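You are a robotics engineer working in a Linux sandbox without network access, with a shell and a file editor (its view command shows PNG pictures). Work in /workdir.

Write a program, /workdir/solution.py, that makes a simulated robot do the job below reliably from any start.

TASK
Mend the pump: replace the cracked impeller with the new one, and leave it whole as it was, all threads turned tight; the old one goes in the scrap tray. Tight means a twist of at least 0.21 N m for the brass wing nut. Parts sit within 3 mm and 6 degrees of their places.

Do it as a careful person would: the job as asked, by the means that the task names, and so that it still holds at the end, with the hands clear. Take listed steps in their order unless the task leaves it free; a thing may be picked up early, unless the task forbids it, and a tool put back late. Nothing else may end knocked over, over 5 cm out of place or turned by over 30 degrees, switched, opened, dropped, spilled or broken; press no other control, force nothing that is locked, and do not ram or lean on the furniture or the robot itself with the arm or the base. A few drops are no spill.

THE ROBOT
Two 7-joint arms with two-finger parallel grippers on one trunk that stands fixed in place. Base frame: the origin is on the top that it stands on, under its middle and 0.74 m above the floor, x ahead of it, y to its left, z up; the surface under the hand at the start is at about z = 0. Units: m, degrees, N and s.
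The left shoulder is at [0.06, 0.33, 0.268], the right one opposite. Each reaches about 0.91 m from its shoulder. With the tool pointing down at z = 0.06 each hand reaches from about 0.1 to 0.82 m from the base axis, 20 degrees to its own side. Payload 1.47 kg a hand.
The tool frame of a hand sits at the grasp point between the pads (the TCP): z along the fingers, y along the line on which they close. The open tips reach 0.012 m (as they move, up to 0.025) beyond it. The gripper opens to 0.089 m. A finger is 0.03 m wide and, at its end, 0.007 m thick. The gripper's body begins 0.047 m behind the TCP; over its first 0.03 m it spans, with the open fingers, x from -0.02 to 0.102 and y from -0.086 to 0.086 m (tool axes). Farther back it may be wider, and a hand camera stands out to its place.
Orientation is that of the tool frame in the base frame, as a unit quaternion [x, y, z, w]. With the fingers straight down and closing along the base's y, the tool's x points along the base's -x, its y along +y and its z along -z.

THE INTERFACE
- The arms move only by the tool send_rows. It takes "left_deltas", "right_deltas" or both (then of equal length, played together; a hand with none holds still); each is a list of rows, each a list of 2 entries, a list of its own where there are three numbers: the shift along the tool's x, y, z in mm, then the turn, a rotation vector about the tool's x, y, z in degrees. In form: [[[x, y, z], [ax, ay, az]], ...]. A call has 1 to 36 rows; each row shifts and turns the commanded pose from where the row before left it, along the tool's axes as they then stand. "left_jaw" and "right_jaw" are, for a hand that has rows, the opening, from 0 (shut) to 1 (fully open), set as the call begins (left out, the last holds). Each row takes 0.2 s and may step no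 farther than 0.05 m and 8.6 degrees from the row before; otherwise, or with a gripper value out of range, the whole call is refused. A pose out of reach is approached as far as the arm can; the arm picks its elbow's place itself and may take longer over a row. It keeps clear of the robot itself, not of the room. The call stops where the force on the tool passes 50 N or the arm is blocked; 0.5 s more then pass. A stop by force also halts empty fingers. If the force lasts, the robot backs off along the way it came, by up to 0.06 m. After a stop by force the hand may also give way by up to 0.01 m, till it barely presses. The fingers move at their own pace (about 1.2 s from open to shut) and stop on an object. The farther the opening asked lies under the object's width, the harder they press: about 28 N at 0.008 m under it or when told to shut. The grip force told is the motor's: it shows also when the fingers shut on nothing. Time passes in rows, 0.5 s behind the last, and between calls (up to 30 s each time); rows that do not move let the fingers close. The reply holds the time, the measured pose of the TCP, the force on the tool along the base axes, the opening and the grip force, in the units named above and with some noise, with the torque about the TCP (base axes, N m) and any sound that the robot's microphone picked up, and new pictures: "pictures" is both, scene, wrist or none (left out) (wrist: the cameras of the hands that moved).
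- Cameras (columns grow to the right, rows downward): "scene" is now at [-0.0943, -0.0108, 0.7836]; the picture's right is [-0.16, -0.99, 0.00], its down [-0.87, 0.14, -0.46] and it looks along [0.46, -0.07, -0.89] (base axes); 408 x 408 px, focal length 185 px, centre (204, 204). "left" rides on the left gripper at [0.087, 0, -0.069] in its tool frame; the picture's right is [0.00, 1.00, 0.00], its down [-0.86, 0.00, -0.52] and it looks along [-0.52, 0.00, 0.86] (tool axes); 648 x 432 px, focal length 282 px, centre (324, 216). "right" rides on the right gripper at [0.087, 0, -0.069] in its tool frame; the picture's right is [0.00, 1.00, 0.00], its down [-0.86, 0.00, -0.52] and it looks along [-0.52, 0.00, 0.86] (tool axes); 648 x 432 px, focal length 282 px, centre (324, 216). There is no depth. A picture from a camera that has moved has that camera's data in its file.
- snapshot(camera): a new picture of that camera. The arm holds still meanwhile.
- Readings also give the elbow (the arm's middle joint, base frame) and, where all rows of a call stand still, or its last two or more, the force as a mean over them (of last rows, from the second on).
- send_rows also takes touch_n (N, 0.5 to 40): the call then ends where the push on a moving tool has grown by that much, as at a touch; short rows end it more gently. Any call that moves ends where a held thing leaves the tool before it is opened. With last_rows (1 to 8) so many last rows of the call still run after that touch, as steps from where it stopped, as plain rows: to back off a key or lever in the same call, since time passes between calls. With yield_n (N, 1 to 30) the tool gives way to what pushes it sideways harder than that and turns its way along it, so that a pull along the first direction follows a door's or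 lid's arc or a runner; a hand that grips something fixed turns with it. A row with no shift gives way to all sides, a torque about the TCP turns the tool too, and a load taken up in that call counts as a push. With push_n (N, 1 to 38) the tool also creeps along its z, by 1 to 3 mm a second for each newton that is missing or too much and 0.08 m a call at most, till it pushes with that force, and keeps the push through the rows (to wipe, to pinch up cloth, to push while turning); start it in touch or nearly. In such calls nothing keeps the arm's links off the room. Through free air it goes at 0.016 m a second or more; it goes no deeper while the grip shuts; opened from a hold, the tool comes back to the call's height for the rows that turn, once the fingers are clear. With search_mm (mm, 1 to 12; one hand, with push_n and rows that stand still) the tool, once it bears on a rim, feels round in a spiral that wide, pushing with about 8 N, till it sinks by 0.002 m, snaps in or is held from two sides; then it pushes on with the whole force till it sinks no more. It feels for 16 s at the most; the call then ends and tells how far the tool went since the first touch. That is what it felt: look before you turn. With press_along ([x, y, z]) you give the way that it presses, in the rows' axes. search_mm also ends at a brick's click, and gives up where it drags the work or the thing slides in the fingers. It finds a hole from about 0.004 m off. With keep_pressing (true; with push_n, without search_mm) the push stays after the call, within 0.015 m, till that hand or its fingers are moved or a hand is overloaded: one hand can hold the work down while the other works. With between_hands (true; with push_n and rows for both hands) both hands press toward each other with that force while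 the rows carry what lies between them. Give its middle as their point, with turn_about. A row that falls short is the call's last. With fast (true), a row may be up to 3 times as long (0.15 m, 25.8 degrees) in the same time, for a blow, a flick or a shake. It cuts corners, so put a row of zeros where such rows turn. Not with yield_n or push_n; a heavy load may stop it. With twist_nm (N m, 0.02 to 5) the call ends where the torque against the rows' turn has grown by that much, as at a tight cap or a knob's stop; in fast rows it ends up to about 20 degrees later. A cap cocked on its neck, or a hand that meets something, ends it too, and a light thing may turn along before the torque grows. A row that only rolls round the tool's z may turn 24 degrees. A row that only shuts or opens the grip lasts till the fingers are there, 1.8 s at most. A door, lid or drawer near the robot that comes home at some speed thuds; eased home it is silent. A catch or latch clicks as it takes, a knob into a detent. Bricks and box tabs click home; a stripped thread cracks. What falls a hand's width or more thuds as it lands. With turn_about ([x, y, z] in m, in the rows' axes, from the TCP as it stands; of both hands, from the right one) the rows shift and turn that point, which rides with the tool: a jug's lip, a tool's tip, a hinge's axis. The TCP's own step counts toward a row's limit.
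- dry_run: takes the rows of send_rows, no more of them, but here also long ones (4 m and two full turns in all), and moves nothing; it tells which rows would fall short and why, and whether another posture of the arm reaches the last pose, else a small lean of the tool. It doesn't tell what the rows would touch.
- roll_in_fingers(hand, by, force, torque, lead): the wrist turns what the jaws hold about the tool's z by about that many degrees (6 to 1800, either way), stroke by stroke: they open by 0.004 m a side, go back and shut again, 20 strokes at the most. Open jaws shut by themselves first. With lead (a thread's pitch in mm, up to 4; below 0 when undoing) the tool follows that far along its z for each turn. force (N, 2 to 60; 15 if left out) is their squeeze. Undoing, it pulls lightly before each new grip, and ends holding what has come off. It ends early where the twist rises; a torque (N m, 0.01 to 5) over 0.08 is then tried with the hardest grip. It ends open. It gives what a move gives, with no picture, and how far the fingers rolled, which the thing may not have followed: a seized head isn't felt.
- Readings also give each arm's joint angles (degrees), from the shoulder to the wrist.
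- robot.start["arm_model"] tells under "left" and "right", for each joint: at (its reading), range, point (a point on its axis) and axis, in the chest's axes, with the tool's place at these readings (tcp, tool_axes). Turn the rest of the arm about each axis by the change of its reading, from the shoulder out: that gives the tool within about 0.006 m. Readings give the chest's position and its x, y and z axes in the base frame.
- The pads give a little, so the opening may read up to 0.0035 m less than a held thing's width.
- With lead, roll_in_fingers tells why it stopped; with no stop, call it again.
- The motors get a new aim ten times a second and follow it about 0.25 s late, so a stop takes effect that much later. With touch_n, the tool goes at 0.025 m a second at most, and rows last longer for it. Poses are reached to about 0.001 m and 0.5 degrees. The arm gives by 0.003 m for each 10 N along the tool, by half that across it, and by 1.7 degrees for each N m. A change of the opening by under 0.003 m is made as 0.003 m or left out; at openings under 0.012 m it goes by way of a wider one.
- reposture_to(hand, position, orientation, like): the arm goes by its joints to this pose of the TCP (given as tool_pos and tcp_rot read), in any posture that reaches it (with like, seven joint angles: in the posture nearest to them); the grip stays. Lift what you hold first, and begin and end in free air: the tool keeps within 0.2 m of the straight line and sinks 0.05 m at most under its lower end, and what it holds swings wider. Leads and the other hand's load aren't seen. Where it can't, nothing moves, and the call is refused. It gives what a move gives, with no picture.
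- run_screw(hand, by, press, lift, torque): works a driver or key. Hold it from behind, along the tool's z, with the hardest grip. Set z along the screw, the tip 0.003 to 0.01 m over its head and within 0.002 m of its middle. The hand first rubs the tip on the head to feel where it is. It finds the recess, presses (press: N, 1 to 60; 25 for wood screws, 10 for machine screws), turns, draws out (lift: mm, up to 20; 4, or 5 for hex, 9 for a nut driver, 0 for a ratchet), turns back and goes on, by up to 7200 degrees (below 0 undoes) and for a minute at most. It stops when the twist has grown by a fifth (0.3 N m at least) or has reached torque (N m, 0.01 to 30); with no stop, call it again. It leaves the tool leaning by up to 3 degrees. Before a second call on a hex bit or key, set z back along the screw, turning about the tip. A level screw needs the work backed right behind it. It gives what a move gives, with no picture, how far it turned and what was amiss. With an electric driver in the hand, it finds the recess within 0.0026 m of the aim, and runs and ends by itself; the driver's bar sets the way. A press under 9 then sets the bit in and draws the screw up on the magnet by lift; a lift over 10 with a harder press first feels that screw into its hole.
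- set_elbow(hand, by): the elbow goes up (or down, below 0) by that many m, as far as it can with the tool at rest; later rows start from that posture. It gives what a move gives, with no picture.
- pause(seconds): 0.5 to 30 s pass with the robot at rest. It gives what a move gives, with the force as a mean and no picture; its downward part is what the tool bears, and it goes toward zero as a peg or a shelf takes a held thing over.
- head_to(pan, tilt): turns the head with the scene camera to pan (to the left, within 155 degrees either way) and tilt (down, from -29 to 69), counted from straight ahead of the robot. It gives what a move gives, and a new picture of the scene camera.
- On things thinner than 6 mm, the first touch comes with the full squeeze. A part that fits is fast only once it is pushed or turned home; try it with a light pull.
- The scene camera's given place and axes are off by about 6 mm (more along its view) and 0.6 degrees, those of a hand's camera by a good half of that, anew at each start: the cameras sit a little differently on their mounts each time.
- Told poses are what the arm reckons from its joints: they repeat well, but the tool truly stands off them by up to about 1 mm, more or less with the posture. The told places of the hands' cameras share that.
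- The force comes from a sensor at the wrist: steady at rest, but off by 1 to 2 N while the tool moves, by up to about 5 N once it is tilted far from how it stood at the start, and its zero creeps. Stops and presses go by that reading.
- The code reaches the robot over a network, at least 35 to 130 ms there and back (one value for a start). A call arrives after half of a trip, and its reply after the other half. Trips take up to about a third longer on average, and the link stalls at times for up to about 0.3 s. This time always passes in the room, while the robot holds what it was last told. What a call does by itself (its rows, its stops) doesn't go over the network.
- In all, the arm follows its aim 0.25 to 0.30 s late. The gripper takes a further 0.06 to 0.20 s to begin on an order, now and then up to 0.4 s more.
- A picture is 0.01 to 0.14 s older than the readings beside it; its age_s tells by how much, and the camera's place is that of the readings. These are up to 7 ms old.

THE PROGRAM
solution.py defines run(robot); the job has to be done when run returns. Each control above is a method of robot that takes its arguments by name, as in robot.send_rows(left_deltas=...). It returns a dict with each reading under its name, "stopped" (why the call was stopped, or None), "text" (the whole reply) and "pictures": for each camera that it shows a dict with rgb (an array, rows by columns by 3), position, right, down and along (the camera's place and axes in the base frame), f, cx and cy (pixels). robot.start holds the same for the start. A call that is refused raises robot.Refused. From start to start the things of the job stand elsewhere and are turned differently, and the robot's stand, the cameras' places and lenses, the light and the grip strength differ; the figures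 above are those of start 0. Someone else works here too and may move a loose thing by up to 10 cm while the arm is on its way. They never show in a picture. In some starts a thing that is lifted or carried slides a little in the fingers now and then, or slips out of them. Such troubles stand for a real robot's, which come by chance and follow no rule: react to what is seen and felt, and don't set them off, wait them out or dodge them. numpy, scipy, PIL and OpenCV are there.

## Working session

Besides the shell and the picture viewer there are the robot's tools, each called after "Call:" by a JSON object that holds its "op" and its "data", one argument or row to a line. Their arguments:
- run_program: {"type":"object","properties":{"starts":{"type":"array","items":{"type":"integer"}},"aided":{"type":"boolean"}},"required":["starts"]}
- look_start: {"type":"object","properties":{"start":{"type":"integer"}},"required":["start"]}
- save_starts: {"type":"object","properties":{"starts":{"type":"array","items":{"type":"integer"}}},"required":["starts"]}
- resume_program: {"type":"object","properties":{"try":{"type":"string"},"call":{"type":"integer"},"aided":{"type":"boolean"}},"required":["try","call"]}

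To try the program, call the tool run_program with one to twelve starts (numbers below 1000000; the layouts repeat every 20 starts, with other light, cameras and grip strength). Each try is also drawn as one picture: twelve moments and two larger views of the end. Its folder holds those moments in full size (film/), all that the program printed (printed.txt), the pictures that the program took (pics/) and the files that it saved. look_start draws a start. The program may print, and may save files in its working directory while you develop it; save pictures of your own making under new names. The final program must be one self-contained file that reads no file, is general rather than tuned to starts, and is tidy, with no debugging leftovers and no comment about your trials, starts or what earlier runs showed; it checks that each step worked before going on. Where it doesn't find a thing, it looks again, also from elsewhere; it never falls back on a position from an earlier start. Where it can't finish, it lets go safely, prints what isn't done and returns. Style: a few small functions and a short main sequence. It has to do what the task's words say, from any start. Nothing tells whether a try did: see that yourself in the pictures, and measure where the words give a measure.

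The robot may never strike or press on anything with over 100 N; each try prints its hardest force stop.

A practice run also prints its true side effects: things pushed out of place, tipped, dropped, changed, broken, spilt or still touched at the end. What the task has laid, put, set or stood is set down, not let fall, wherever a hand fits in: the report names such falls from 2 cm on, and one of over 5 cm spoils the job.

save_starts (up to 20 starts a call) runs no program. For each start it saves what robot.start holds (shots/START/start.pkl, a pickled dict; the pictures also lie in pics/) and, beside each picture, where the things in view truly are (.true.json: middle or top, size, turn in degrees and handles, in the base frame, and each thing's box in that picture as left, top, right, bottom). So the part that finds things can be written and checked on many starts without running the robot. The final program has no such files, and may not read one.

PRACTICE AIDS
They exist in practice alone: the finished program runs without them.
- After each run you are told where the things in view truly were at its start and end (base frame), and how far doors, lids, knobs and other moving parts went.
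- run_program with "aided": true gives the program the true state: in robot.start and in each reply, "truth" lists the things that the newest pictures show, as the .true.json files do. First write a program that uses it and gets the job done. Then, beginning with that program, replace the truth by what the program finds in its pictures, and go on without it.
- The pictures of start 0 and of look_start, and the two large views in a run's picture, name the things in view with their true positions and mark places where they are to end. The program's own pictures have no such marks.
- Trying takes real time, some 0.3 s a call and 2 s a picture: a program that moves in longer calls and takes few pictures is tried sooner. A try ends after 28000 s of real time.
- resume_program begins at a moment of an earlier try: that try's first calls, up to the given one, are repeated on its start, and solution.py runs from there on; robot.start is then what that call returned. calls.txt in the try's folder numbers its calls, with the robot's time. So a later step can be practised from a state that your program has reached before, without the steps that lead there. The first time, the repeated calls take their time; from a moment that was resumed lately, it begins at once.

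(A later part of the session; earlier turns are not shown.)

```bash
cd /workdir && cat mk.sh && cat dev/x16.py && diff -r dev_final dev | head -120; ls runs | tail -3
```

```text
#!/bin/bash
cd /workdir; cat dev/a_geom.py dev/b_see.py dev/c_hand.py dev/d_pump.py dev/e_bench.py dev/f_job.py > dev/sol.py
if [ "$1" = final ]; then cp dev/sol.py solution.py; else cat dev/sol.py $1 dev/z_log.py > solution.py; fi
python3 -m py_compile solution.py

def run(robot):
    bench = Bench(robot); bench.pump, bench.hand.mount = np.array([[0.9999930574410048, 0.003726109963810558, -3.426849713979278e-05, 344.97623804768966], [-0.0037261087380377495, 0.9999930573931967, 3.576422273502559e-05, 129.0020755785968], [3.4401520653789144e-05, -3.563628629317184e-05, 0.9999999987732954, 74.99847432762185], [0.0, 0.0, 0.0, 1.0]]), np.array([[0.9999864956512419, -0.0017618358659790133, -0.004889217680785393, 1.143940492679681], [0.0017265566682968978, 0.9999725129049671, -0.007210578104175576, -0.790180449435403], [0.004901787145512749, 0.00720203921862459, 0.9999620508368672, -9.755626421927186], [0.0, 0.0, 0.0, 1.0]])
    cover = housing(); cover.loose = True; bench.follow_pump(); bench.heading = -90
    fit_housing(bench, cover); print('ok'); bench.overview()
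diff -r dev_final/e_bench.py dev/e_bench.py
44c44
<     def free_places(self, *parts, room=12):
---
>     def free_places(self, *parts):
57c57
<                          if all(self.room(self.pump @ pose(spot) @ tool) > room for tool in tools)), None)
---
>                          if all(self.room(self.pump @ pose(spot) @ tool) > 12 for tool in tools)), None)
62a63,69
>     def spots_for(self, part):
>         """Where the part can be stood: on a bare spot, if there is one, and where it lay last."""
>         spots = [under(apply(part.place, part.shape.points))]
>         with suppress(Trouble):
>             spots = self.free_places(part) + spots
>         return spots
> 
200c207
<         hand, spots = self.hand, self.free_places(part) + [under(apply(part.place, part.shape.points))]
---
>         hand, spots = self.hand, self.spots_for(part)
220c227
<                 (spot,) = self.free_places(part)
---
>                 spot = self.spots_for(part)[0]
281c288
<             return self.set_down(part.place if tilt_of(part.place) > TIPPED else self.free_places(part)[0], leeway=35)
---
>             return self.set_down(part.place if tilt_of(part.place) > TIPPED else self.spots_for(part)[0], leeway=35)
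diff -r dev_final/sol.py dev/sol.py
663c663
<     def free_places(self, *parts, room=12):
---
>     def free_places(self, *parts):
676c676
<                          if all(self.room(self.pump @ pose(spot) @ tool) > room for tool in tools)), None)
---
>                          if all(self.room(self.pump @ pose(spot) @ tool) > 12 for tool in tools)), None)
681a682,688
>     def spots_for(self, part):
>         """Where the part can be stood: on a bare spot, if there is one, and where it lay last."""
>         spots = [under(apply(part.place, part.shape.points))]
>         with suppress(Trouble):
>             spots = self.free_places(part) + spots
>         return spots
> 
819c826
<         hand, spots = self.hand, self.free_places(part) + [under(apply(part.place, part.shape.points))]
---
>         hand, spots = self.hand, self.spots_for(part)
839c846
<                 (spot,) = self.free_places(part)
---
>                 spot = self.spots_for(part)[0]
900c907
<             return self.set_down(part.place if tilt_of(part.place) > TIPPED else self.free_places(part)[0], leeway=35)
---
>             return self.set_down(part.place if tilt_of(part.place) > TIPPED else self.spots_for(part)[0], leeway=35)
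Only in dev: x16.py
056_start118
056_start119
057_start111
```

```bash
cd /workdir && ./mk.sh dev/x16.py && tail -5 solution.py; ls runs/057_start111; tail -20 runs/057_start111/printed.txt
```

```text
            b.hand.look(); b.hand.held = None
            try:
                b.hand.jaws(40)
                for a in (-80, 60): b.overview(a)
            except Exception: pass
calls.txt
film
film.png
log.txt
pics
printed.txt
solution.py
v0006.pkl
v0008.pkl
v0010.pkl
v0012.pkl
v0014.pkl
v0016.pkl
v0018.pkl
v0020.pkl
v0022.pkl
v0119.pkl
v0126.pkl
v0129.pkl
v0131.pkl
v0228.pkl
v0235.pkl
v0238.pkl
v0240.pkl
v0251.pkl
v0259.pkl
v0263.pkl
v0296.pkl
v0299.pkl
v0306.pkl
v0309.pkl
v0311.pkl
v0316.pkl
v0327.pkl
v0355.pkl
v0361.pkl
v0375.pkl
v0391.pkl
v0396.pkl
v0406.pkl
v0421.pkl
v0502.pkl
v0507.pkl
v0517.pkl
v0532.pkl
v0611.pkl
v0613.pkl
The pump is mended and the cracked impeller is in the scrap tray.
```

Call:
{"op": "resume_program", "data": {
  "try": "056_start111",
  "call": 412,
  "aided": true
}}

```text
start 111: the program ran to its end; ended at 810 s after 63 calls; force stops 0; side effects: none; picture: runs/058_start111/film.png
truly, at the start (base frame, m): new impeller middle [0.253, -0.155, 0.023], turned -1.0 degrees; pump housing middle [0.345, 0.13, 0.106], turned -90.0 degrees; brass wing nut middle [0.345, 0.177, 0.129], turned -90.0 degrees; brass wing nut middle [0.345, 0.083, 0.129], turned -90.0 degrees; scrap tray top [0.42, -0.095, 0.013], turned -90.0 degrees; pump motor middle [0.345, 0.13, 0.071], turned -90.0 degrees; scrap tray middle [0.42, -0.095, 0.02], turned -90.0 degrees; green work board middle [0.365, 0.13, 0.005], turned -90.0 degrees; drain pump leaflet middle [0.621, 0.125, 0.133], turned -88.0 degrees
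truly, at the end (base frame, m): new impeller middle [0.345, 0.129, 0.092], turned 2.0 degrees; pump housing middle [0.345, 0.13, 0.106], turned -90.0 degrees; brass wing nut middle [0.301, 0.254, 0.02], turned -14.0 degrees; brass wing nut middle [0.388, 0.005, 0.02], turned -14.0 degrees; cracked impeller middle [0.417, -0.095, 0.027], turned -86.0 degrees; scrap tray top [0.42, -0.095, 0.013], turned -90.0 degrees; pump motor middle [0.345, 0.129, 0.071], turned -90.0 degrees; green work board middle [0.365, 0.13, 0.005], turned -90.0 degrees; scrap tray middle [0.42, -0.095, 0.02], turned -90.0 degrees; yellow t-shirt middle [0.324, 0.664, 0.032], its own corners (two of the hem, then the upper outer ends) [[0.235, 0.656, 0.002], [0.309, 0.669, 0.001], [0.368, 0.566, 0.001], [0.265, 0.74, 0.001]], the middle of its top edge [0.411, 0.641, 0.002], 22% lying open; drain pump leaflet middle [0.621, 0.125, 0.133], turned -88.0 degrees
ok
```

```bash
cd /workdir && ./mk.sh final && wc -l solution.py && awk 'length>120' solution.py | wc -l; grep -nE "open\(|truth|pickle|imwrite|\.save|debug|TODO" solution.py; python3 -m pyflakes solution.py 2>&1 | head; md5sum solution.py
```

```text
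1102 solution.py
0
python3.13: No module named pyflakes
de413391dac3856b227d3c975a22267f  solution.py
```

```bash
cd /workdir && sed -n 1,440p solution.py
```

```text
"""Replace the pump's cracked impeller. The right hand looks and works; the left one holds the pump down.

Lengths are in mm and angles in degrees. A pose is a 4 x 4 matrix; a thing's own
frame has its origin in the middle of its foot and z along its axis.
"""
from contextlib import contextmanager, suppress
from dataclasses import dataclass
from itertools import product

import cv2
import numpy as np
from numpy.linalg import inv, norm
from scipy.optimize import least_squares
from scipy.spatial import ConvexHull
from scipy.spatial.transform import Rotation


class Trouble(Exception):
    """A step did not work."""


def require(condition, complaint):
    if not condition:
        raise Trouble(complaint)


# ---------------------------------------------------------------- poses and shapes

def pose(at=(0, 0, 0), yaw=0.0, turn=(0, 0, 0)):
    matrix = np.eye(4)
    matrix[:3, :3] = cv2.Rodrigues(np.radians([0.0, 0.0, yaw]))[0] @ cv2.Rodrigues(np.radians(turn))[0]
    matrix[:3, 3] = at
    return matrix


DOWN = pose(turn=(0, 180, 0))


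def nudge(step):
    """The pose of a step given as three shifts and a rotation vector."""
    return pose(step[:3], turn=step[3:6])


def raised(place, by):
    return pose((0, 0, by)) @ place


def apply(place, points):
    return np.asarray(points) @ place[:3, :3].T + place[:3, 3]


def under(points):
    """The level pose that the points rest on, below their middle."""
    return pose((*points.mean(0)[:2], points[:, 2].min()))


def yaw_of(place):
    """The heading, counted within the span through which the wrist can turn."""
    return (np.degrees(np.arctan2(-place[0, 1], place[1, 1])) + 270) % 360 - 270


def tilt_of(place):
    return np.degrees(np.arccos(np.clip(place[2, 2], -1, 1)))


def turn_between(one, other):
    return np.degrees(Rotation.from_matrix(one[:3, :3].T @ other[:3, :3]).magnitude())


def apart(one, other):
    """The level distance between two poses."""
    return norm((one - other)[:2, 3])


def drum(*rings, y=0.0):
    """The corners of a round piece with the given (radius, height) rings."""
    angles = np.radians(np.arange(0, 360, 15))
    return np.array([(r * np.cos(a), y + r * np.sin(a), z) for r, z in rings for a in angles])


def block(xs, ys, zs):
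    return np.array([(x, y, z) for x in xs for y in ys for z in zs], float)


class Shape:
    """A rigid thing made of convex pieces, with sample points along its edges."""

    def __init__(self, *pieces):
        self.pieces, self.planes, samples = pieces, [], []
        for piece in pieces:
            hull = ConvexHull(piece)
            normals = hull.equations[:, :3]
            self.planes.append(np.unique(hull.equations.round(5), axis=0))
            for (face, corner), other in np.ndenumerate(hull.neighbors):
                if face < other and normals[face] @ normals[other] < 0.999:
                    a, b = piece[np.delete(hull.simplices[face], corner)]
                    count = int(np.clip(norm(b - a) / 1.5, 1, 30))
                    samples += [(a + (b - a) * (n + 0.5) / count, (b - a) / norm(b - a),
                                 normals[face], normals[other]) for n in range(count)]
        self.points, self.ways, *self.normals = np.array(samples).transpose(1, 0, 2)
        self.middle = self.points.mean(0)

    def hides(self, points, eye):
        hidden = np.zeros(len(points), bool)
        for planes in self.planes:
            slope = (eye - points) @ planes[:, :3].T + 1e-9
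            crossing = -(points @ planes[:, :3].T + planes[:, 3] + 0.02) / slope
            hidden |= np.where(slope < 0, crossing, 0).max(1) < np.where(slope > 0, crossing, 1).min(1)
        return hidden

    def edges(self, eye):
        """Points and directions of the outlines and creases that show from the eye."""
        one, other = (((eye - self.points) * n).sum(1) > 0 for n in self.normals)
        shown = (one != other) | (one & ((self.normals[0] * self.normals[1]).sum(1) < 0.8))
        shown[shown] = ~self.hides(self.points[shown], eye)
        return self.points[shown], self.ways[shown]


# ---------------------------------------------------------------- the pump and its parts

BOARD = 9.0                 # thickness of the work board
PLATE = 66.0                # the motor's plate over its foot; the pump's frame lies on this plate
STUDS = (-47.0, 47.0)       # along the pump's y
PITCH = 1.0
TIGHT = 0.38                # N m, safely over the 0.21 that is asked for
TRAY_FLOOR = 4.0

WING = ((7, 2.5), (12, 5.5), (16, 13), (15.4, 20.6), (11, 20.6), (7, 12))
NUT = Shape(drum((8.5, 0), (8.5, 11.8)), drum((3.4, -0.05), (3.4, 11.85)),
            *[np.array([(side * r, y, z) for r, z in WING for y in (-1.8, 1.8)]) for side in (-1, 1)])
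IMPELLER = Shape(drum((20, 0), (20, 3.2)), drum((7.5, 1), (7.5, 28)), drum((3.2, -0.05), (3.2, 28.05)),
                 block((-19.4, 19.4), (-1.2, 1.2), (1, 14.5)), block((-1.2, 1.2), (-19.4, 19.4), (1, 14.5)))
CAP = Shape(drum((21, 43.9), (21, 45)), block((-18.6, 18.6), (-5.9, 5.9), (44, 61.3)))
HOUSING = Shape(*CAP.pieces, drum((29, 0), (29, 41), (26, 44)), block((-3, 3), (-40, 40), (0, 43.9)),
                drum((10, -50), (10, 50))[:, [2, 0, 1]] + (0, 0, 20),
                *[drum((9, 0), (9, 44), y=y) for y in STUDS],
                *[drum((3.8, -0.05), (3.8, 44.05), y=y) for y in STUDS])
FOOT = Shape(block((-50, 50), (-75, 75), (-PLATE, 20 - PLATE)))
MOTOR = Shape(*FOOT.pieces, drum((34, -7.8), (34, 0)), block((-10.5, 10.5), (-56, 56), (-7.7, -0.1)),
              *[drum((3, -1), (3, 56), y=y) for y in STUDS])
PUMP = Shape(*MOTOR.pieces, *HOUSING.pieces)


@dataclass(eq=False)
class Part:
    name: str
    shape: Shape
    colour: str
    seat: np.ndarray            # its pose in the pump's frame
    entry: float                # this far over the seat it meets the end of its stud or shaft
    period: int                 # it is as good as it was after this turn
    grip_period: int            # it can be gripped the same way after this turn
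    grip_height: float          # of the TCP over its foot
    rests: tuple                # the (tilt, roll) at which it can lie when it has tipped over
    rods: tuple                 # where it is then gripped: poses with z along something round
    lean: float = 34            # how far the hand can then lean with its camera clear of the board
    loose: bool = False         # whether it is known to be off the pump
    place: np.ndarray = None    # where it was last


def wing_nut(y):
    return Part("wing nut", NUT, "brass", pose((0, y, 44)), entry=13, period=180, grip_period=180, grip_height=28.5,
                rests=((90, 66), (90, 90), (90, 114), (127, 90), (57, 0)), rods=(pose((0, 0, 15)),))


def impeller(name, colour, loose):
    return Part(name, IMPELLER, colour, pose((0, 0, 3)), entry=23, period=90, grip_period=15, grip_height=41.5,
                rests=((117, 20), (117, 45), (117, 70), (180, 0)), rods=(pose((0, 0, 1.6)),), loose=loose)


def housing():
    ears = tuple(pose((0, y, 22)) for y in STUDS)
    spouts = tuple(pose((x, 0, 20), turn=(0, 90, 0)) for x in (-46, 46))
    perched = product((20, 42), range(0, 180, 30))
    return Part("housing", HOUSING, "white blue", pose(), entry=57, period=360, grip_period=180, grip_height=72.5,
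                rests=((92, 45), (92, -45), (129, 31), (129, -31), (135, 0), (161, 90), (180, 0), *perched),
                rods=ears + spouts, lean=50)

# ---------------------------------------------------------------- seeing

COLOURS = {  # hue, its tolerance, least and most saturation, least value
    "green": (116, 38, 0.09, 0.75, 0.08), "blue": (213, 22, 0.36, 1, 0.1), "red": (358, 14, 0.35, 1, 0.12),
    "brass": (46, 12, 0.57, 1, 0.1), "brown": (30, 12, 0.35, 0.9, 0.08), "white": (0, 180, 0, 0.23, 0.3)}
BOARD_TINT = (0.85, 1, 0.8)             # its red, green and blue in a balanced picture
GOOD_FIT = 0.4                          # the least share of a shape's edges that have to agree with a picture
LOOSE_FIT = 0.48                        # the same for a loose part, which may be anywhere
SURE_FIT = 0.65                         # from here on no other reading is tried
LEVEL = (5, 5, 0.01, 0.01, 0.01, 10)    # how a thing that rests on a level top can be off: shifts and turns
ASKEW = (5, 5, 0.3, 3, 3, 10)           # the same for one that has fallen
TIERS = (BOARD + 20, BOARD + PLATE, BOARD + PLATE + 44)     # the tops of the pump's foot, plate and housing
LEVELS = (0, BOARD, BOARD + TRAY_FLOOR, *TIERS)             # where a part can come to rest
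CELL = 4                                # of a grid on the board's level, in the pump's frame
GRID = np.moveaxis(np.mgrid[-240:176:CELL, -400:400:CELL, -PLATE:1 - PLATE][..., 0], 0, -1)


def finger_shape(width):
    return Shape(*[block((-17, 17), (side * (width / 2 - 0.7), side * (width / 2 + thick)), (-55, end))
                   for side in (-1, 1) for thick, end in ((9, 26), (16, 6), (40, -15))])


def balanced(rgb):
    """The picture, smoothed and rid of its colour cast by the board, which is the greenest thing in it."""
    smooth = cv2.GaussianBlur(rgb / 255, (0, 0), 0.8)
    lit = smooth[smooth[..., 1] > np.maximum(smooth[..., 2], 0.15)][::4]
    tints = np.vstack([lit / lit[:, 1:2], BOARD_TINT])
    cast = np.median(tints[tints[:, 0] <= 1.18 * np.percentile(tints[:, 0], 5)], axis=0) / BOARD_TINT
    return smooth / np.clip(cast, 0.75, 1.3).astype(np.float32)


def grain(tone):
    """For each pixel the direction across the edge there, as a vector of twice its angle."""
    dx, dy = cv2.Sobel(tone, -1, 1, 0), cv2.Sobel(tone, -1, 0, 1)
    doubled = np.dstack([(dx * dx - dy * dy).sum(2), 2 * (dx * dy).sum(2)])
    return cv2.GaussianBlur(doubled / (norm(doubled, axis=2, keepdims=True) + 20), (0, 0), 0.8)


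class View:
    """A picture with its camera's pose and the things known to stand in the way."""

    def __init__(self, picture, mount=np.eye(4), screens=()):
        self.rgb = picture["rgb"].astype(np.float32)
        self.tone = cv2.GaussianBlur(np.sqrt(self.rgb + 8), (0, 0), 0.7)
        self.colours, self.grain = balanced(self.rgb), grain(self.tone)
        self.focal, self.centre = picture["f"], np.array([picture["cx"], picture["cy"]]) - 0.5
        told = pose(np.array(picture["position"]) * 1000)
        told[:3, :3] = np.c_[picture["right"], picture["down"], picture["along"]]
        self.camera, self.screens = told @ mount, list(screens)

    def pixels(self, place, points):
        local = apply(inv(self.camera) @ place, points)
        return self.focal * local[..., :2] / np.maximum(local[..., 2:], 1) + self.centre

    def on_level(self, pixels, height):
        """Where the rays through the pixels meet a level plane."""
        flat = (np.atleast_2d(pixels) - self.centre) / self.focal
        rays = np.c_[flat, np.ones(len(flat))] @ self.camera[:3, :3].T
        return self.camera[:3, 3] + rays * (height - self.camera[2, 3]) / np.minimum(rays[:, 2:], -0.01)

    def mask(self, colours):
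        """The pixels that have any of the named colours."""
        h, s, v = cv2.split(cv2.cvtColor(self.colours, cv2.COLOR_RGB2HSV))
        greenish, mask = self.colours @ (-1, 2, -1) > 0.065 * self.colours.sum(2), np.zeros(h.shape, np.uint8)
        for colour in colours.split():
            hue, tolerance, least, most, dim = COLOURS[colour]
            like = (abs((h - hue + 180) % 360 - 180) <= tolerance) & (s >= least) & (s <= most) & (v > dim)
            mask |= like & ~greenish if colour == "white" else like
        return mask

    def from_above(self, colour, place):
        """How much of the colour shows at each point of the grid, laid at that pose."""
        return cv2.remap(cv2.blur(self.mask(colour).astype(np.float32), (5, 5)),
                         self.pixels(place, GRID).astype(np.float32), None, cv2.INTER_LINEAR)

    def blobs(self, colour, height, least, most):
        """(middle, outline) of each patch of the colour whose length at that height lies in the range."""
        mask = cv2.morphologyEx(self.mask(colour), cv2.MORPH_CLOSE, np.ones((5, 5), np.uint8))
        found = []
        for contour in sorted(cv2.findContours(mask, cv2.RETR_EXTERNAL, cv2.CHAIN_APPROX_SIMPLE)[0],
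                              key=cv2.contourArea, reverse=True):
            outline = cv2.convexHull(contour)[:, 0]
            middle, sides, _ = cv2.minAreaRect(self.on_level(outline, height)[:, :2].astype(np.float32))
            if least <= max(sides) <= most and min(sides) > 0.25 * max(sides):
                found.append((np.array(middle), outline))
        return found

    def on_board(self, pixels):
        outlines = [outline for _, outline in self.blobs("green", BOARD, 150, 900)]
        return np.array([any(cv2.pointPolygonTest(outline, pixel.tolist(), False) > 0 for outline in outlines)
                         for pixel in pixels], bool)

    def shows(self, place, points, border=1):
        shown = (abs(self.pixels(place, points) - self.centre) < self.centre - border).all(1)
        for screen, at in self.screens:
            shown &= ~screen.hides(apply(inv(at) @ place, points), (inv(at) @ self.camera)[:3, 3])
        return shown

    def trust(self, part, place):
        """1 if most of a part at that pose shows, and some of it in its colour; else less."""
        points = 0.8 * part.shape.points + 0.2 * part.shape.middle
        columns, rows = self.pixels(place, points[self.shows(place, points)]).round().astype(int).T
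        return min(1, 1.5 * len(rows) / len(points), 10 * self.mask(part.colour)[rows, columns].sum() / len(points))

    def outline(self, shape, place, border):
        """The shape's edge points that show apart, their pixels, and the directions across the edges there."""
        points, ways = shape.edges((inv(place) @ self.camera)[:3, 3])
        spots, shown = self.pixels(place, points), np.flatnonzero(self.shows(place, points, border))
        shown = shown[np.sort(np.unique(spots[shown] // 2 @ (1, 4096), return_index=True)[1])]
        points, ways, spots = points[shown], ways[shown], spots[shown]
        across = (self.pixels(place, points + 0.1 * ways) - spots)[:, ::-1] * (-1, 1)
        return points, spots, across / (norm(across, axis=1, keepdims=True) + 1e-9)

    def match(self, shape, place, reach):
        """For each edge point that shows: the nearest strong edge of the picture, its normal and strength."""
        points, spots, across = self.outline(shape, place, reach)
        if len(points) < 20:
            return shape.points[:1], np.zeros((1, 2)), np.zeros((1, 2)), np.zeros(1)
        steps = np.arange(-reach - 0.5, reach + 0.6, 0.25)
        probes = (spots[:, None] + steps[:, None] * across[:, None]).astype(np.float32)
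        lines = cv2.remap(self.tone, probes, None, cv2.INTER_CUBIC)
        slope = norm(lines[:, 4:] - lines[:, :-4], axis=2)
        peaks, steps = slope[:, 1:-1] * (slope[:, 1:-1] >= np.maximum(slope[:, :-2], slope[:, 2:])), steps[3:-3]
        best = (np.sqrt(peaks) * np.exp(-(steps / reach) ** 2)).argmax(1)
        strength = np.clip(peaks[np.arange(len(best)), best] / 0.7 - 0.3, 0, 1)
        return points, spots + steps[best, None] * across, across, strength


def fit_edges(views, shape, placing, spread, reaches):
    """Find the numbers q that lay the shape, at placing(view, q), onto the pictures' edges.

    Gives q, whose likely size is spread, and the share of the edges that then agree."""
    q, stiffness = np.zeros(len(spread)), np.array(spread, float) ** -2
    for reach in reaches:
        matches = [view.match(shape, placing(view, q), reach) for view in views]

        def misses(trial):
            return np.concatenate([((view.pixels(placing(view, trial), points) - spots) * across).sum(1)
                                   for view, (points, spots, across, _) in zip(views, matches)])

        strength, miss, step = np.concatenate([m[3] for m in matches]), misses(q), 0 * q
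        slopes = np.array([(misses(q + 0.01 * unit) - miss) / 0.01 for unit in np.eye(len(q))])
        for _ in range(6):
            weighted = slopes * strength / (1 + (4 * (miss + step @ slopes) / reach) ** 2)
            step = -np.linalg.solve(weighted @ slopes.T + np.diag(stiffness), weighted @ miss + stiffness * q)
        q = q + step
    return q, np.mean(strength * np.exp(-misses(q) ** 2))


def best(fits):
    return max(fits, key=lambda fit: fit[1])


def leading(fits, count, least=-np.inf):
    """The poses of the best few of the (pose, score) pairs."""
    return [place for place, score in sorted(fits, key=lambda fit: -fit[1])[:count] if score > least]


def locate(view, shape, guesses, spread=LEVEL, axes=np.eye(4)):
    """The best-fitting pose near any of the guesses, and its score. spread counts along the given axes."""
    def refined(guess, reaches):
        frame = axes.copy()
        frame[:3, 3] = apply(guess, shape.middle)
        local = inv(frame) @ guess
        q, score = fit_edges([view], shape, lambda _, q: frame @ nudge(q) @ local, spread, reaches)
        return frame @ nudge(q) @ local, score

    return best(refined(place, (3, 2, 2)) for place in leading((refined(guess, (6, 4, 3)) for guess in guesses), 4))


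def bounds(pixels):
    return np.array([pixels.min(0), pixels.max(0)])


def slid(view, shape, place, pixel):
    """The pose slid sideways till the shape's middle shows at the pixel."""
    middle = apply(place, shape.middle)
    return pose(view.on_level(pixel, middle[2])[0] - middle) @ place


def onto_edges(view, shape, place, reach=24):
    """Slide a pose by up to so many pixels to where the picture's edges run most like the shape's; with a score."""
    _, spots, across = view.outline(shape, place, reach + 1)
    shifts = np.mgrid[-reach:reach + 1:2, -reach:reach + 1:2].reshape(2, -1).T
    columns, rows = (spots[::2, None] + shifts).round().astype(int).T
    x, y = across[::2].T
    scores = (view.grain[rows, columns] * np.c_[x * x - y * y, 2 * x * y]).sum((1, 2)) / np.sqrt(len(x) + 1)
    return slid(view, shape, place, view.pixels(place, shape.middle) + shifts[scores.argmax()]), scores.max()


def search(view, part, guesses, spread):
    """The best-fitting pose of a loose part, from rough guesses, and its score."""
    place, score = locate(view, part.shape, leading((onto_edges(view, part.shape, at) for at in guesses), 24), spread)
    return place, score * view.trust(part, place)


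def spins(place, period):
    """The pose turned in steps to either side, by a quarter turn at most."""
    return [place @ pose(yaw=yaw) for yaw in range(-90, 90, 15) if -period <= 2 * yaw < period]


def standing(view, part, guess):
    return search(view, part, spins(guess, part.period), LEVEL)


def fallen(view, part, guess):
    """Try every way in which the part can have come to rest where the guess stands."""
    turns = [pose(yaw=yaw, turn=(0, tilt, 0)) @ pose(yaw=roll)
             for (tilt, roll), yaw in product(part.rests, range(0, 360, 15))] + spins(pose(), part.period)
    places = [raised(turn, guess[2, 3] - apply(turn, part.shape.points)[:, 2].min()) for turn in turns]
    pixel = view.pixels(guess, part.shape.middle)
    return search(view, part, [slid(view, part.shape, place, pixel) for place in places], ASKEW)


def levels_near(height):
    return sorted(LEVELS, key=lambda level: abs(level - height))


def upright(part, place):
    """How the part would stand where it lies at that pose."""
    points = apply(place, part.shape.points)
    return pose((*points.mean(0)[:2], levels_near(points[:, 2].min())[0]), yaw_of(place))


def readings(view, part, guess):
    """Fits of a loose part that shows at about the guess, the plainest first."""
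    spot = upright(part, guess)
    pixel = view.pixels(guess, part.shape.middle)
    spots = [slid(view, part.shape, raised(spot, level - spot[2, 3]), pixel) for level in levels_near(spot[2, 3])]
    yield from (standing(view, part, spot) for spot in spots)
    yield search(view, part, [guess @ pose(turn=turn) for turn in product((-4, 4), repeat=3)], ASKEW)
    yield from (fallen(view, part, spot) for spot in spots)


def recognise(view, part, guess):
    """The pose of a loose part and its score. The plainer reading wins a near tie."""
    fit = guess, -1
    for rival in readings(view, part, guess):
        fit = rival if rival[1] > fit[1] + 0.07 else fit
        if fit[1] > SURE_FIT:
            break
    return fit


# ---------------------------------------------------------------- moving

STILL = [[0, 0, 0], [0, 0, 0]]
WIDE = 89.0                 # the jaws' full opening
TIPS = 25.0                 # the nearly shut fingertips reach this far beyond the TCP
CLEAR = 152.0               # whatever is higher than this passes over the pump
ROOMY = pose((370, 0, 0))   # here the hand is well clear of both shoulders


def rows_between(start, goal, step):
    """Rows that shift and lean the tool from one pose to the other, and roll it at the end that has more room."""
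    roll = yaw_of(start) - yaw_of(goal)
    roll *= abs(roll) > 4
    early = roll * (apart(goal, ROOMY) > apart(start, ROOMY) + 100)
    change = inv(start @ pose(yaw=early)) @ goal @ pose(yaw=early - roll)
    shift, turn = change[:3, 3], Rotation.from_matrix(change[:3, :3]).as_rotvec(degrees=True)
    count = int(max(min(norm(shift) / step, 20), norm(shift) / 48, norm(turn) / 8)) + 1
    rows = [[(shift / count @ pose(turn=turn * n / count)[:3, :3]).tolist(), (turn / count).tolist()]
```

```bash
cd /workdir && sed -n 441,860p solution.py
```

```text
            for n in range(count)]
    return screw_rows(early, pitch=0) + rows + screw_rows(roll - early, pitch=0)


def screw_rows(angle, pitch=PITCH):
    count = int(np.ceil(abs(angle) / 22.6))
    return [[[0, 0, pitch * angle / 360 / count], [0, 0, angle / count]] for _ in range(count)]


def forward(by):
    return [[[0, 0, by], [0, 0, 0]]]


class Hand:
    """One arm, with its latest readings and what it holds."""

    def __init__(self, robot, side):
        self.robot, self.side = robot, side
        self.mount, self.zero, self.strain = np.eye(4), np.zeros(6), np.zeros(3)
        self.held, self.grasp = None, None
        self.read(robot.start)

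    def read(self, reply):
        self.tool = pose(np.array(reply[f"{self.side}_tool_pos"]) * 1000)
        self.tool[:3, :3] = Rotation.from_quat(reply[f"{self.side}_tcp_rot"]).as_matrix()
        self.load = np.r_[reply[f"{self.side}_wrist_force"], reply[f"{self.side}_moment"]] - self.zero
        self.width = reply[f"{self.side}_width"] * 1000
        return reply["stopped"]

    def tare(self):
        self.zero, self.load, self.strain = self.zero + self.load, np.zeros(6), np.zeros(3)

    def send(self, rows, opening=None, **options):
        if opening is not None:
            options[f"{self.side}_jaw"], self.held = min(opening / WIDE, 1.0), None
        stopped, part = self.read(self.robot.send_rows(**{f"{self.side}_deltas": rows}, **options)), self.held
        if part and (self.width < 2 or "left the tool" in str(stopped)):
            self.held, part.place = None, pose((*self.tool[:2, 3], BOARD), yaw_of(self.tool @ self.grasp))
            raise Trouble(f"the {part.name} slipped out of the fingers")
        return stopped

    def jaws(self, opening):
        self.send([STILL], opening)

    def is_at(self, goal):
        return norm((self.tool - goal)[:3, 3]) < 15 and turn_between(self.tool, goal) < 10

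    def move(self, goal, opening=None):
        stopped = self.send(rows_between(self.tool, goal, 30) + [STILL], opening)
        require(not stopped and self.is_at(goal), stopped or "a place is out of reach")

    def feel(self, goal, force):
        """Go slowly toward the goal. True if something stops the tool on the way."""
        return bool(self.send(rows_between(self.tool, goal, min(force, 5)) + [STILL], touch_n=force))

    def travel(self, goal, opening=None):
        """Go up, over everything on the board, and warily down to the goal."""
        load = apply(self.grasp, self.held.shape.points) if self.held else np.zeros((1, 3))
        hanging = max(TIPS, -(load @ self.tool[2, :3]).min(), -(load @ goal[2, :3]).min())
        far = apart(self.tool, goal) > 12 or turn_between(self.tool, goal) > 25
        height = CLEAR + hanging if far else self.tool[2, 3]
        if self.tool[2, 3] < height - 3:
            self.move(raised(self.tool, height - self.tool[2, 3]))
        over = max(height - goal[2, 3], 0)
        self.move(raised(goal, over), opening)
        require(over < 3 or not self.feel(goal, 8), "something is in the hand's way")
        require(self.is_at(goal), "a place is out of reach")

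    def reaches(self, goal):
        if not -255 < yaw_of(goal) < 15 or tilt_of(goal @ DOWN) > 55:
            return False
        over = raised(goal, max(CLEAR + TIPS - goal[2, 3], 0))
        rows = rows_between(self.tool, over, 48) + rows_between(over, goal, 48)
        return "every row is in reach" in self.robot.dry_run(**{f"{self.side}_deltas": rows})["text"]

    def reposture(self, goal, joints):
        """Go to the goal with the arm's joints near the given angles."""
        self.move(raised(self.tool, goal[2, 3] - self.tool[2, 3]))
        self.read(self.robot.reposture_to(hand=self.side, position=(goal[:3, 3] / 1000).tolist(), like=joints,
                                          orientation=Rotation.from_matrix(goal[:3, :3]).as_quat().tolist()))

    def shift(self, by):
        """Shift the aim along the base's axes and rest long enough for a steady force."""
        aim = self.tool[:3, 3] + self.strain + by
        stopped = self.send([[(np.array(by) @ self.tool[:3, :3]).tolist(), [0, 0, 0]], STILL, STILL])
        self.strain = np.zeros(3) if stopped else aim - self.tool[:3, 3]
        return stopped

    def settle(self, goal):
        """Work off what the arm is left off its goal, and count forces from there."""
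        for _ in range(4):
            if norm((goal - self.tool)[:3, 3] * (1, 1, 0.4)) > 0.55:
                self.shift(0.6 * (goal - self.tool)[:3, 3])
        self.tare()

    def press(self, height, limit):
        """Push or pull the TCP to a height. False if the force reaches the limit first.

        The hand gives way sideways, but little in a push, which would cock the part."""
        way, start = np.sign(height - self.tool[2, 3]), self.tool
        for _ in range(60):
            left, spare = way * (height - self.tool[2, 3]), limit + way * self.load[2]
            aside = np.clip(0.12 * self.load[:2] + 0.4 * (way < 0) * (start - self.tool)[:2, 3], -0.8, 0.8)
            if left < 0.3 or spare < 0 or self.shift((*aside, way * np.clip(min(left, 0.3 * spare), 0.7, 2.5))):
                break
        return way * (height - self.tool[2, 3]) < 0.3

    def ease(self):
        """Take back what the arm has given under a push or pull."""
        if norm(self.load[:3]) > 4:
            self.shift(np.clip(-self.strain, -28, 28))

    def release(self):
        self.ease()
        self.jaws(self.width + 14)
        self.feel(self.tool @ pose((0, 0, -35)), 10)

    def look(self):
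        picture = self.robot.snapshot(camera=self.side)["pictures"][self.side]
        return View(picture, self.mount, [(finger_shape(self.width), self.tool)])


# ---------------------------------------------------------------- finding the pump

def spot_cap(view):
    """Where the pump's blue cap shows in front of the green board, or None."""
    for _, board in view.blobs("green", BOARD, 250, 900)[:1]:
        for middle, outline in view.blobs("blue", BOARD + PLATE + 52, 15, 75):
            if norm(middle) < 700 and cv2.pointPolygonTest(board, outline.mean(0).tolist(), True) > -2:
                return middle
    return None


def find_pump(hand):
    """Look at the pump from several sides: this gives its pose and how the camera sits on the hand."""
    for y in (0, 150, -150):
        hand.travel(pose((280, y, 330)) @ DOWN, WIDE)
        spot = spot_cap(hand.look())
        if spot is not None:
            break
    require(spot is not None, "the pump is not to be seen")
    views, outlines = [], []
    for aside, height, yaw in ((0, 270, 0), (-60, 190, 0), (60, 190, 0), (0, 190, -90), (-50, 190, -180),
                               (50, 250, -135)):
        hand.travel(pose((spot[0], spot[1] + aside, height), yaw) @ DOWN, WIDE)
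        views.append(hand.look())
        blobs = views[-1].blobs("blue", BOARD + PLATE + 52, 30, 75)
        outlines += [(views[-1], outline) for middle, outline in blobs if norm(middle - spot) < 70][:1]
    require(len(outlines) > 1, "the pump's cap is not to be seen")
    return calibrate(views, outlines, pose((*spot, BOARD + PLATE)))


def calibrate(views, outlines, guess):
    """Fit the camera's mount (six numbers) and the pump's pose (three) to the cap's outlines, then to all edges."""
    spread = np.array([4, 4, 4, 0.5, 0.5, 0.5, 20, 20, 10])

    def pump_at(q):
        return guess @ pose((q[6], q[7], 0), q[8])

    def placing(view, q):
        return view.camera @ inv(view.camera @ nudge(q)) @ pump_at(q)

    def from_outlines(yaw):
        start = np.r_[np.zeros(8), yaw]

        def misses(q):
            edges = [bounds(view.pixels(placing(view, q), CAP.points)) - bounds(seen) for view, seen in outlines]
            return np.r_[np.ravel(edges), 2 * (q - start) / np.r_[spread[:8], 0.1]]

        return least_squares(misses, start, loss="soft_l1")

    def from_edges(start):
        q, score = fit_edges(views, PUMP, lambda view, q: placing(view, start + q), spread, (8, 6, 4, 3, 2, 2))
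        return start + q, score

    rough = sorted((from_outlines(yaw) for yaw in range(-90, 90, 10)), key=lambda fit: fit.cost)
    q, score = best(from_edges(fit.x) for fit in rough[:4])
    require(score > GOOD_FIT, "the pump does not look as it should")
    return pump_at(q), nudge(q)


# ---------------------------------------------------------------- finding and handling parts

SHOULDER = np.array([60.0, -330.0])     # the right one
TIPPED = 50                             # a part that tilts more has to be stood up first
BEHIND = np.array([(176 + 0.3 * z, y, z - BOARD - PLATE)      # the leaning leaflet, in the pump's frame
                   for y in range(-320, 321, 20) for z in range(0, 280, 20)])
OVERVIEWS = ((-80, 0), (60, 0), (-220, 0), (-40, -180))       # where along the board, and with which heading
HAND_BOXES = (((70, 0, -100), (33, 15, 52)), ((0, 0, -135), (40, 54, 75)),      # middles and half sizes
              ((0, 0, -55), (18, 72, 30)), ((0, 0, 0), (16, 32, 25)))


def grips(part, place, rough=False):
    """The tool's poses for gripping a standing part. Rough ones only serve to get it out of a corner."""
    tips = raised(place, part.grip_height - TIPS)
    yaws = range(0, 360, 15 if rough and part.shape is NUT else part.grip_period)
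    return [tips @ pose(yaw=yaw) @ pose((aside, 0, abs(lean) / 4), turn=(0, lean, 0)) @ raised(DOWN, TIPS)
            for lean, yaw, aside in product((0, 12, 24, -12, -24), yaws, (0, -7, 7) if rough else (0,))]


class Bench:
    """The board with the pump on it, as the working hand finds it."""

    def __init__(self, robot):
        self.hand, self.helper = Hand(robot, "right"), Hand(robot, "left")
        self.pump, self.heading = None, 0

    def room(self, tool):
        """How far the hand stays from the pump, from what stands behind the board and from the robot."""
        points = apply(inv(tool) @ self.pump, np.vstack([PUMP.points[::8], BEHIND]))
        gaps = [norm(np.maximum(abs(points - middle) - half, 0), axis=1).min() for middle, half in HAND_BOXES]
        wrist, camera = apply(tool, [(0, 0, -247), (87, 0, -69)])[:, :2]
        other = SHOULDER * (1, -1)
        return min(*gaps, (norm(wrist - SHOULDER) - 160) / 4, norm(wrist - other) - 180, norm(camera - other) - 150)

    def overview(self, aside=-80, yaw=0):
        self.hand.travel(pose(self.pump[:3, 3] + (-60, aside, 200), yaw) @ DOWN, None if self.hand.held else WIDE)
        return self.hand.look()

    def overviews(self):
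        return (self.overview(*where) for where in OVERVIEWS)

    def free_places(self, *parts):
        """A bare spot of the board for each part, with room for the hand and off the way of the helping hand."""
        bare, places = self.overview().from_above("green", self.pump).round().astype(np.uint8), []
        reach = norm(apply(self.pump, GRID)[..., :2] - SHOULDER, axis=2)
        for part in parts:
            footprint = np.zeros((31, 31), np.uint8)
            footprint[tuple((15 + part.shape.points[:, :2] / CELL).round().astype(int).T)] = 1
            margin = cv2.erode(cv2.distanceTransform(bare, cv2.DIST_L2, 5) * CELL, footprint)
            in_the_way = (abs(GRID[..., 0]) < 50) & (GRID[..., 1] > 0) & (part.shape is HOUSING)
            usable = (margin >= 8) & (reach > 240) & (reach < 660) & ~in_the_way
            merit = np.minimum(margin, 28) - 0.05 * norm(GRID[..., :2], axis=2)
            tools = [pose((0, 0, part.grip_height), yaw) @ DOWN for yaw in (0, -15)]
            spot = next((spot for spot in GRID[usable][np.argsort(-merit[usable])]
                         if all(self.room(self.pump @ pose(spot) @ tool) > 12 for tool in tools)), None)
            require(spot is not None, f"there is no room for the {part.name}")
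            bare[norm(GRID - spot, axis=2) < abs(part.shape.points[:, :2]).max()] = 0
            places.append(self.pump @ pose(spot))
        return places

    def spots_for(self, part):
        """Where the part can be stood: on a bare spot, if there is one, and where it lay last."""
        spots = [under(apply(part.place, part.shape.points))]
        with suppress(Trouble):
            spots = self.free_places(part) + spots
        return spots

    def find_tray(self):
        for view in self.overviews():
            for middle, _ in view.blobs("red", BOARD + 18, 85, 130):
                return pose((*middle, BOARD + TRAY_FLOOR))
        raise Trouble("the scrap tray is not to be seen")

    def see_pump(self, view, guesses, spread=(1, 1, 0.01, 0.01, 0.01, 0.05)):
        """Bring the pose of the pump, whole or opened, up to date. False if it does not show."""
        place, score = best(locate(view, shape, guesses, spread) for shape in (PUMP, MOTOR))
        if score > GOOD_FIT:
            self.pump = place
        return score > GOOD_FIT

    def follow_pump(self):
        """Find the pump anew by its wooden foot."""
        for view in self.overviews():
            guesses = [slid(view, FOOT, place, bounds(outline).mean(0)) for place in spins(self.pump, 180)
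                       for middle, outline in view.blobs("brown", BOARD + 20, 120, 200)
                       if norm(middle - self.pump[:2, 3]) < 150]
            if self.see_pump(view, [self.pump] + guesses, LEVEL):
                return
        raise Trouble("the pump is not to be seen")

    def on_pump(self, part):
        """Look whether the part sits on its stud or shaft, at any height, and note its pose."""
        for yaw in () if part.loose else (0, -170):
            self.hand.travel(raised(self.seat(part), part.grip_height + part.entry + 22) @ pose(yaw=yaw) @ DOWN, 60)
            view = self.hand.look()
            require(self.see_pump(view, [self.pump]), "the pump is not where it was")
            guesses = [place for height in np.arange(0, part.entry, 4)
                       for place in spins(raised(self.seat(part), height), part.period)]
            place, score = locate(view, part.shape, guesses, (0.1, 0.1, 3, 0.01, 0.01, 10))
            if score * view.trust(part, place) > 0.3:
                part.place = place
                return True
        return False

    def seat(self, part):
        return self.pump @ part.seat

    def seated(self, part):
        return self.on_pump(part) and (part.place - self.seat(part))[2, 3] < 1.8

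    def handiest(self, tools, mind_room=True, lean=0):
        """The pose in reach that has room, is near the wanted heading and lean, and keeps the camera high."""
        def merit(tool):
            room = min(self.room(tool), 12) if mind_room else 12
            awkward = abs(yaw_of(tool) - mind_room * self.heading) / 50 + abs(tilt_of(tool @ DOWN) - lean) / 3
            return room - 20 * (room < 1) - awkward + 8 * min(tool[2, 0], 0)

        tool = next(filter(self.hand.reaches, sorted(tools, key=merit, reverse=True)[:60]), None)
        require(tool is not None, "a place is out of reach")
        return tool

    def cramped(self, tools):
        return not any(self.room(tool) > 2 and self.hand.reaches(tool) for tool in tools)

    def patches(self, view, part):
        """Upright poses for the part wherever a patch of its colour and size shows round the pump."""
        middle, size = part.shape.middle, part.shape.points[:, :2].std() / CELL
        cover = view.from_above(part.colour, self.pump @ pose(middle))
        patch = cv2.GaussianBlur(cover, (0, 0), size) - cv2.GaussianBlur(cover, (0, 0), 2 * size)
        peaks = (patch > 0.05) & (patch == cv2.dilate(patch, np.ones((9, 9)))) & (GRID[..., 0] < 150)
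        off_board = ~view.on_board(view.pixels(self.pump, GRID[peaks]))
        spots = (GRID[peaks] - off_board[:, None] * (0, 0, BOARD))[np.argsort(patch[peaks] * (off_board - 2))]
        hidden = PUMP.hides(spots + middle, (inv(self.pump) @ view.camera)[:3, 3])
        return [self.pump @ pose(spot) for spot in spots[~hidden][:8]]

    def sweep(self, view, part):
        """Fits of the part wherever it makes no patch of its own: on the pump, or brown on the wooden table."""
        for level in TIERS + (0,) * (part.colour == "brown"):
            frame = raised(self.pump, level - BOARD)
            cover = cv2.dilate(view.from_above(part.colour, frame @ pose(part.shape.middle)), np.ones((9, 9)))
            region = (abs(GRID[..., :2]) < (55, 80)).all(2) if level else GRID[..., 0] < 150
            for spot in GRID[6::9, 1::9][(region & (cover > 0.5))[6::9, 1::9]]:
                yield fallen(view, part, frame @ pose(spot))

    def guesses(self, part):
        """Where to look for a loose part: where it was left, then wherever something like it shows."""
        if part.place is not None and part.place[2, 3] < PLATE and not self.heading:
            yield part.place
        for view in self.overviews():
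            for fit in (standing, fallen):
                yield from leading((fit(view, part, spot) for spot in self.patches(view, part)), 2, GOOD_FIT)
        for view in self.overviews():
            yield from leading(self.sweep(view, part), 2, LOOSE_FIT)

    def look_at(self, part, guess):
        """Take a picture from over a part, as low as is safe."""
        spot = upright(part, guess)
        tool = self.handiest(grips(part, spot, rough=self.cramped(grips(part, spot))))
        tool = raised(tool, max(110, apply(guess, part.shape.points)[:, 2].max() + 40) - tool[2, 3])
        tool = tool if self.room(tool) > 3 else raised(tool, 60)
        require(self.room(tool) > 0, "there is no room to look")
        self.hand.travel(tool, 60)
        return self.hand.look()

    def find(self, part):
        """Find a loose part, upright or fallen, and measure its pose from close by."""
        for guess in self.guesses(part):
            with suppress(Trouble):
                place, score = recognise(self.look_at(part, guess), part, guess)
                on_stud = norm(abs(apply(inv(self.pump), place[:3, 3])) - (0, STUDS[1], 44)) < 8
                if score > LOOSE_FIT and not on_stud:
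                    part.place, part.loose = place, True
                    return
        raise Trouble(f"the {part.name} is not to be seen")

    def grip(self, part, tools=None, lean=0):
        hand, mind_room = self.hand, part.place[2, 3] < PLATE or lean > 0
        tool = self.handiest(tools or grips(part, part.place), mind_room, lean)
        points = apply(inv(tool) @ part.place, part.shape.points)
        width = np.ptp(points[(abs(points) < (15, 25, TIPS)).all(1), 1])
        hand.travel(tool @ pose((0, 0, -25)), width + 14)
        require(not hand.feel(tool, 8), "something is in the hand's way")
        hand.settle(tool)
        hand.jaws(0)
        require(0.45 * width < hand.width < width + 4, f"the fingers missed the {part.name}")
        hand.held, hand.grasp = part, inv(hand.tool) @ part.place

    def grip_tipped(self, part):
        """Grip a tipped part by its highest rod, leaning toward its top; a small one in a corner, by its ends."""
        ground = under(apply(part.place, part.shape.points))
        rod = max((part.place @ rod for rod in part.rods), key=lambda rod: rod[2, 3])
        rod[2, 3] = max(rod[2, 3], ground[2, 3] + 8.5)
        x, y = part.place[:2, 2] + 0.003 * (rod - part.place)[:2, 3]
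        way, small, tools = np.degrees(np.arctan2(y, x)), part.shape is not HOUSING, []
        for lean, flip in product((0, part.lean / 2, part.lean), (0, 180)):
            slant = pose(rod[:3, 3], way, (0, lean, 0))
            roll = np.degrees(np.arctan2(*(inv(slant) @ rod)[1::-1, 2]))
            tools.append(slant @ pose((-11 * small, 0, TIPS - 6), roll + flip) @ DOWN)
        if small and self.cramped(tools):
            tools += [ground @ pose((0, 0, TIPS + 2.5), way + side) @ DOWN for side in (-90, 90)]
        self.grip(part, tools, part.lean)

    def stand_up(self, part):
        """Turn a tipped part as far upright as the hand can lean, set it on its toe and let it settle."""
        hand, spots = self.hand, self.spots_for(part)
        self.grip_tipped(part)
        tilt = max(tilt_of(part.place) - tilt_of(hand.tool @ DOWN) - part.lean, 22)
        axis = np.cross(part.place[2, :3], (0, 0, 1))
        tipped = pose(turn=tilt * axis / norm(axis))
        toe = part.shape.points[apply(tipped, part.shape.points)[:, 2].argmin()]
        tool = pose((*toe[:2], 0)) @ tipped @ pose(-toe) @ inv(hand.grasp)
        tool = self.handiest([spot @ pose(yaw=yaw) @ tool for spot in spots for yaw in range(0, 360, 45)])
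        hand.travel(raised(tool, 25))
        require(hand.feel(raised(tool, -35), 3), f"nothing bears the {part.name}")
        part.place = upright(part, hand.tool @ hand.grasp)
        hand.release()

    def pick_up(self, part):
        """Grip a loose part; if it is tipped or hard to get at, stand it on a bare spot first."""
        for attempt in range(5):
            self.find(part)
            if tilt_of(part.place) > TIPPED:
                self.stand_up(part)
            elif self.cramped(grips(part, part.place)) or self.heading and not attempt:
                spot = self.spots_for(part)[0]
                self.grip(part, grips(part, part.place, rough=True))
                require(not self.hand.feel(raised(self.hand.tool, 50), 10), f"the {part.name} is caught")
                self.set_down(spot)
            else:
                return self.grip(part)
        raise Trouble(f"the {part.name} can't be gripped as it lies")

    def see_grasp(self, view):
        """Measure how the part sits in the fingers now. False if it has slid in them."""
        hand, shape = self.hand, self.hand.held.shape
        expected = spins(hand.tool @ hand.grasp, 45)
        place, _ = locate(view, shape, [raised(guess, -by) for guess in expected for by in (0, 3, 6, 9)],
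                          (0.03, 0.3, 3, 0.01, 0.01, 10), hand.tool)
        steady = abs((place - expected[0])[2, 3]) < 2
```

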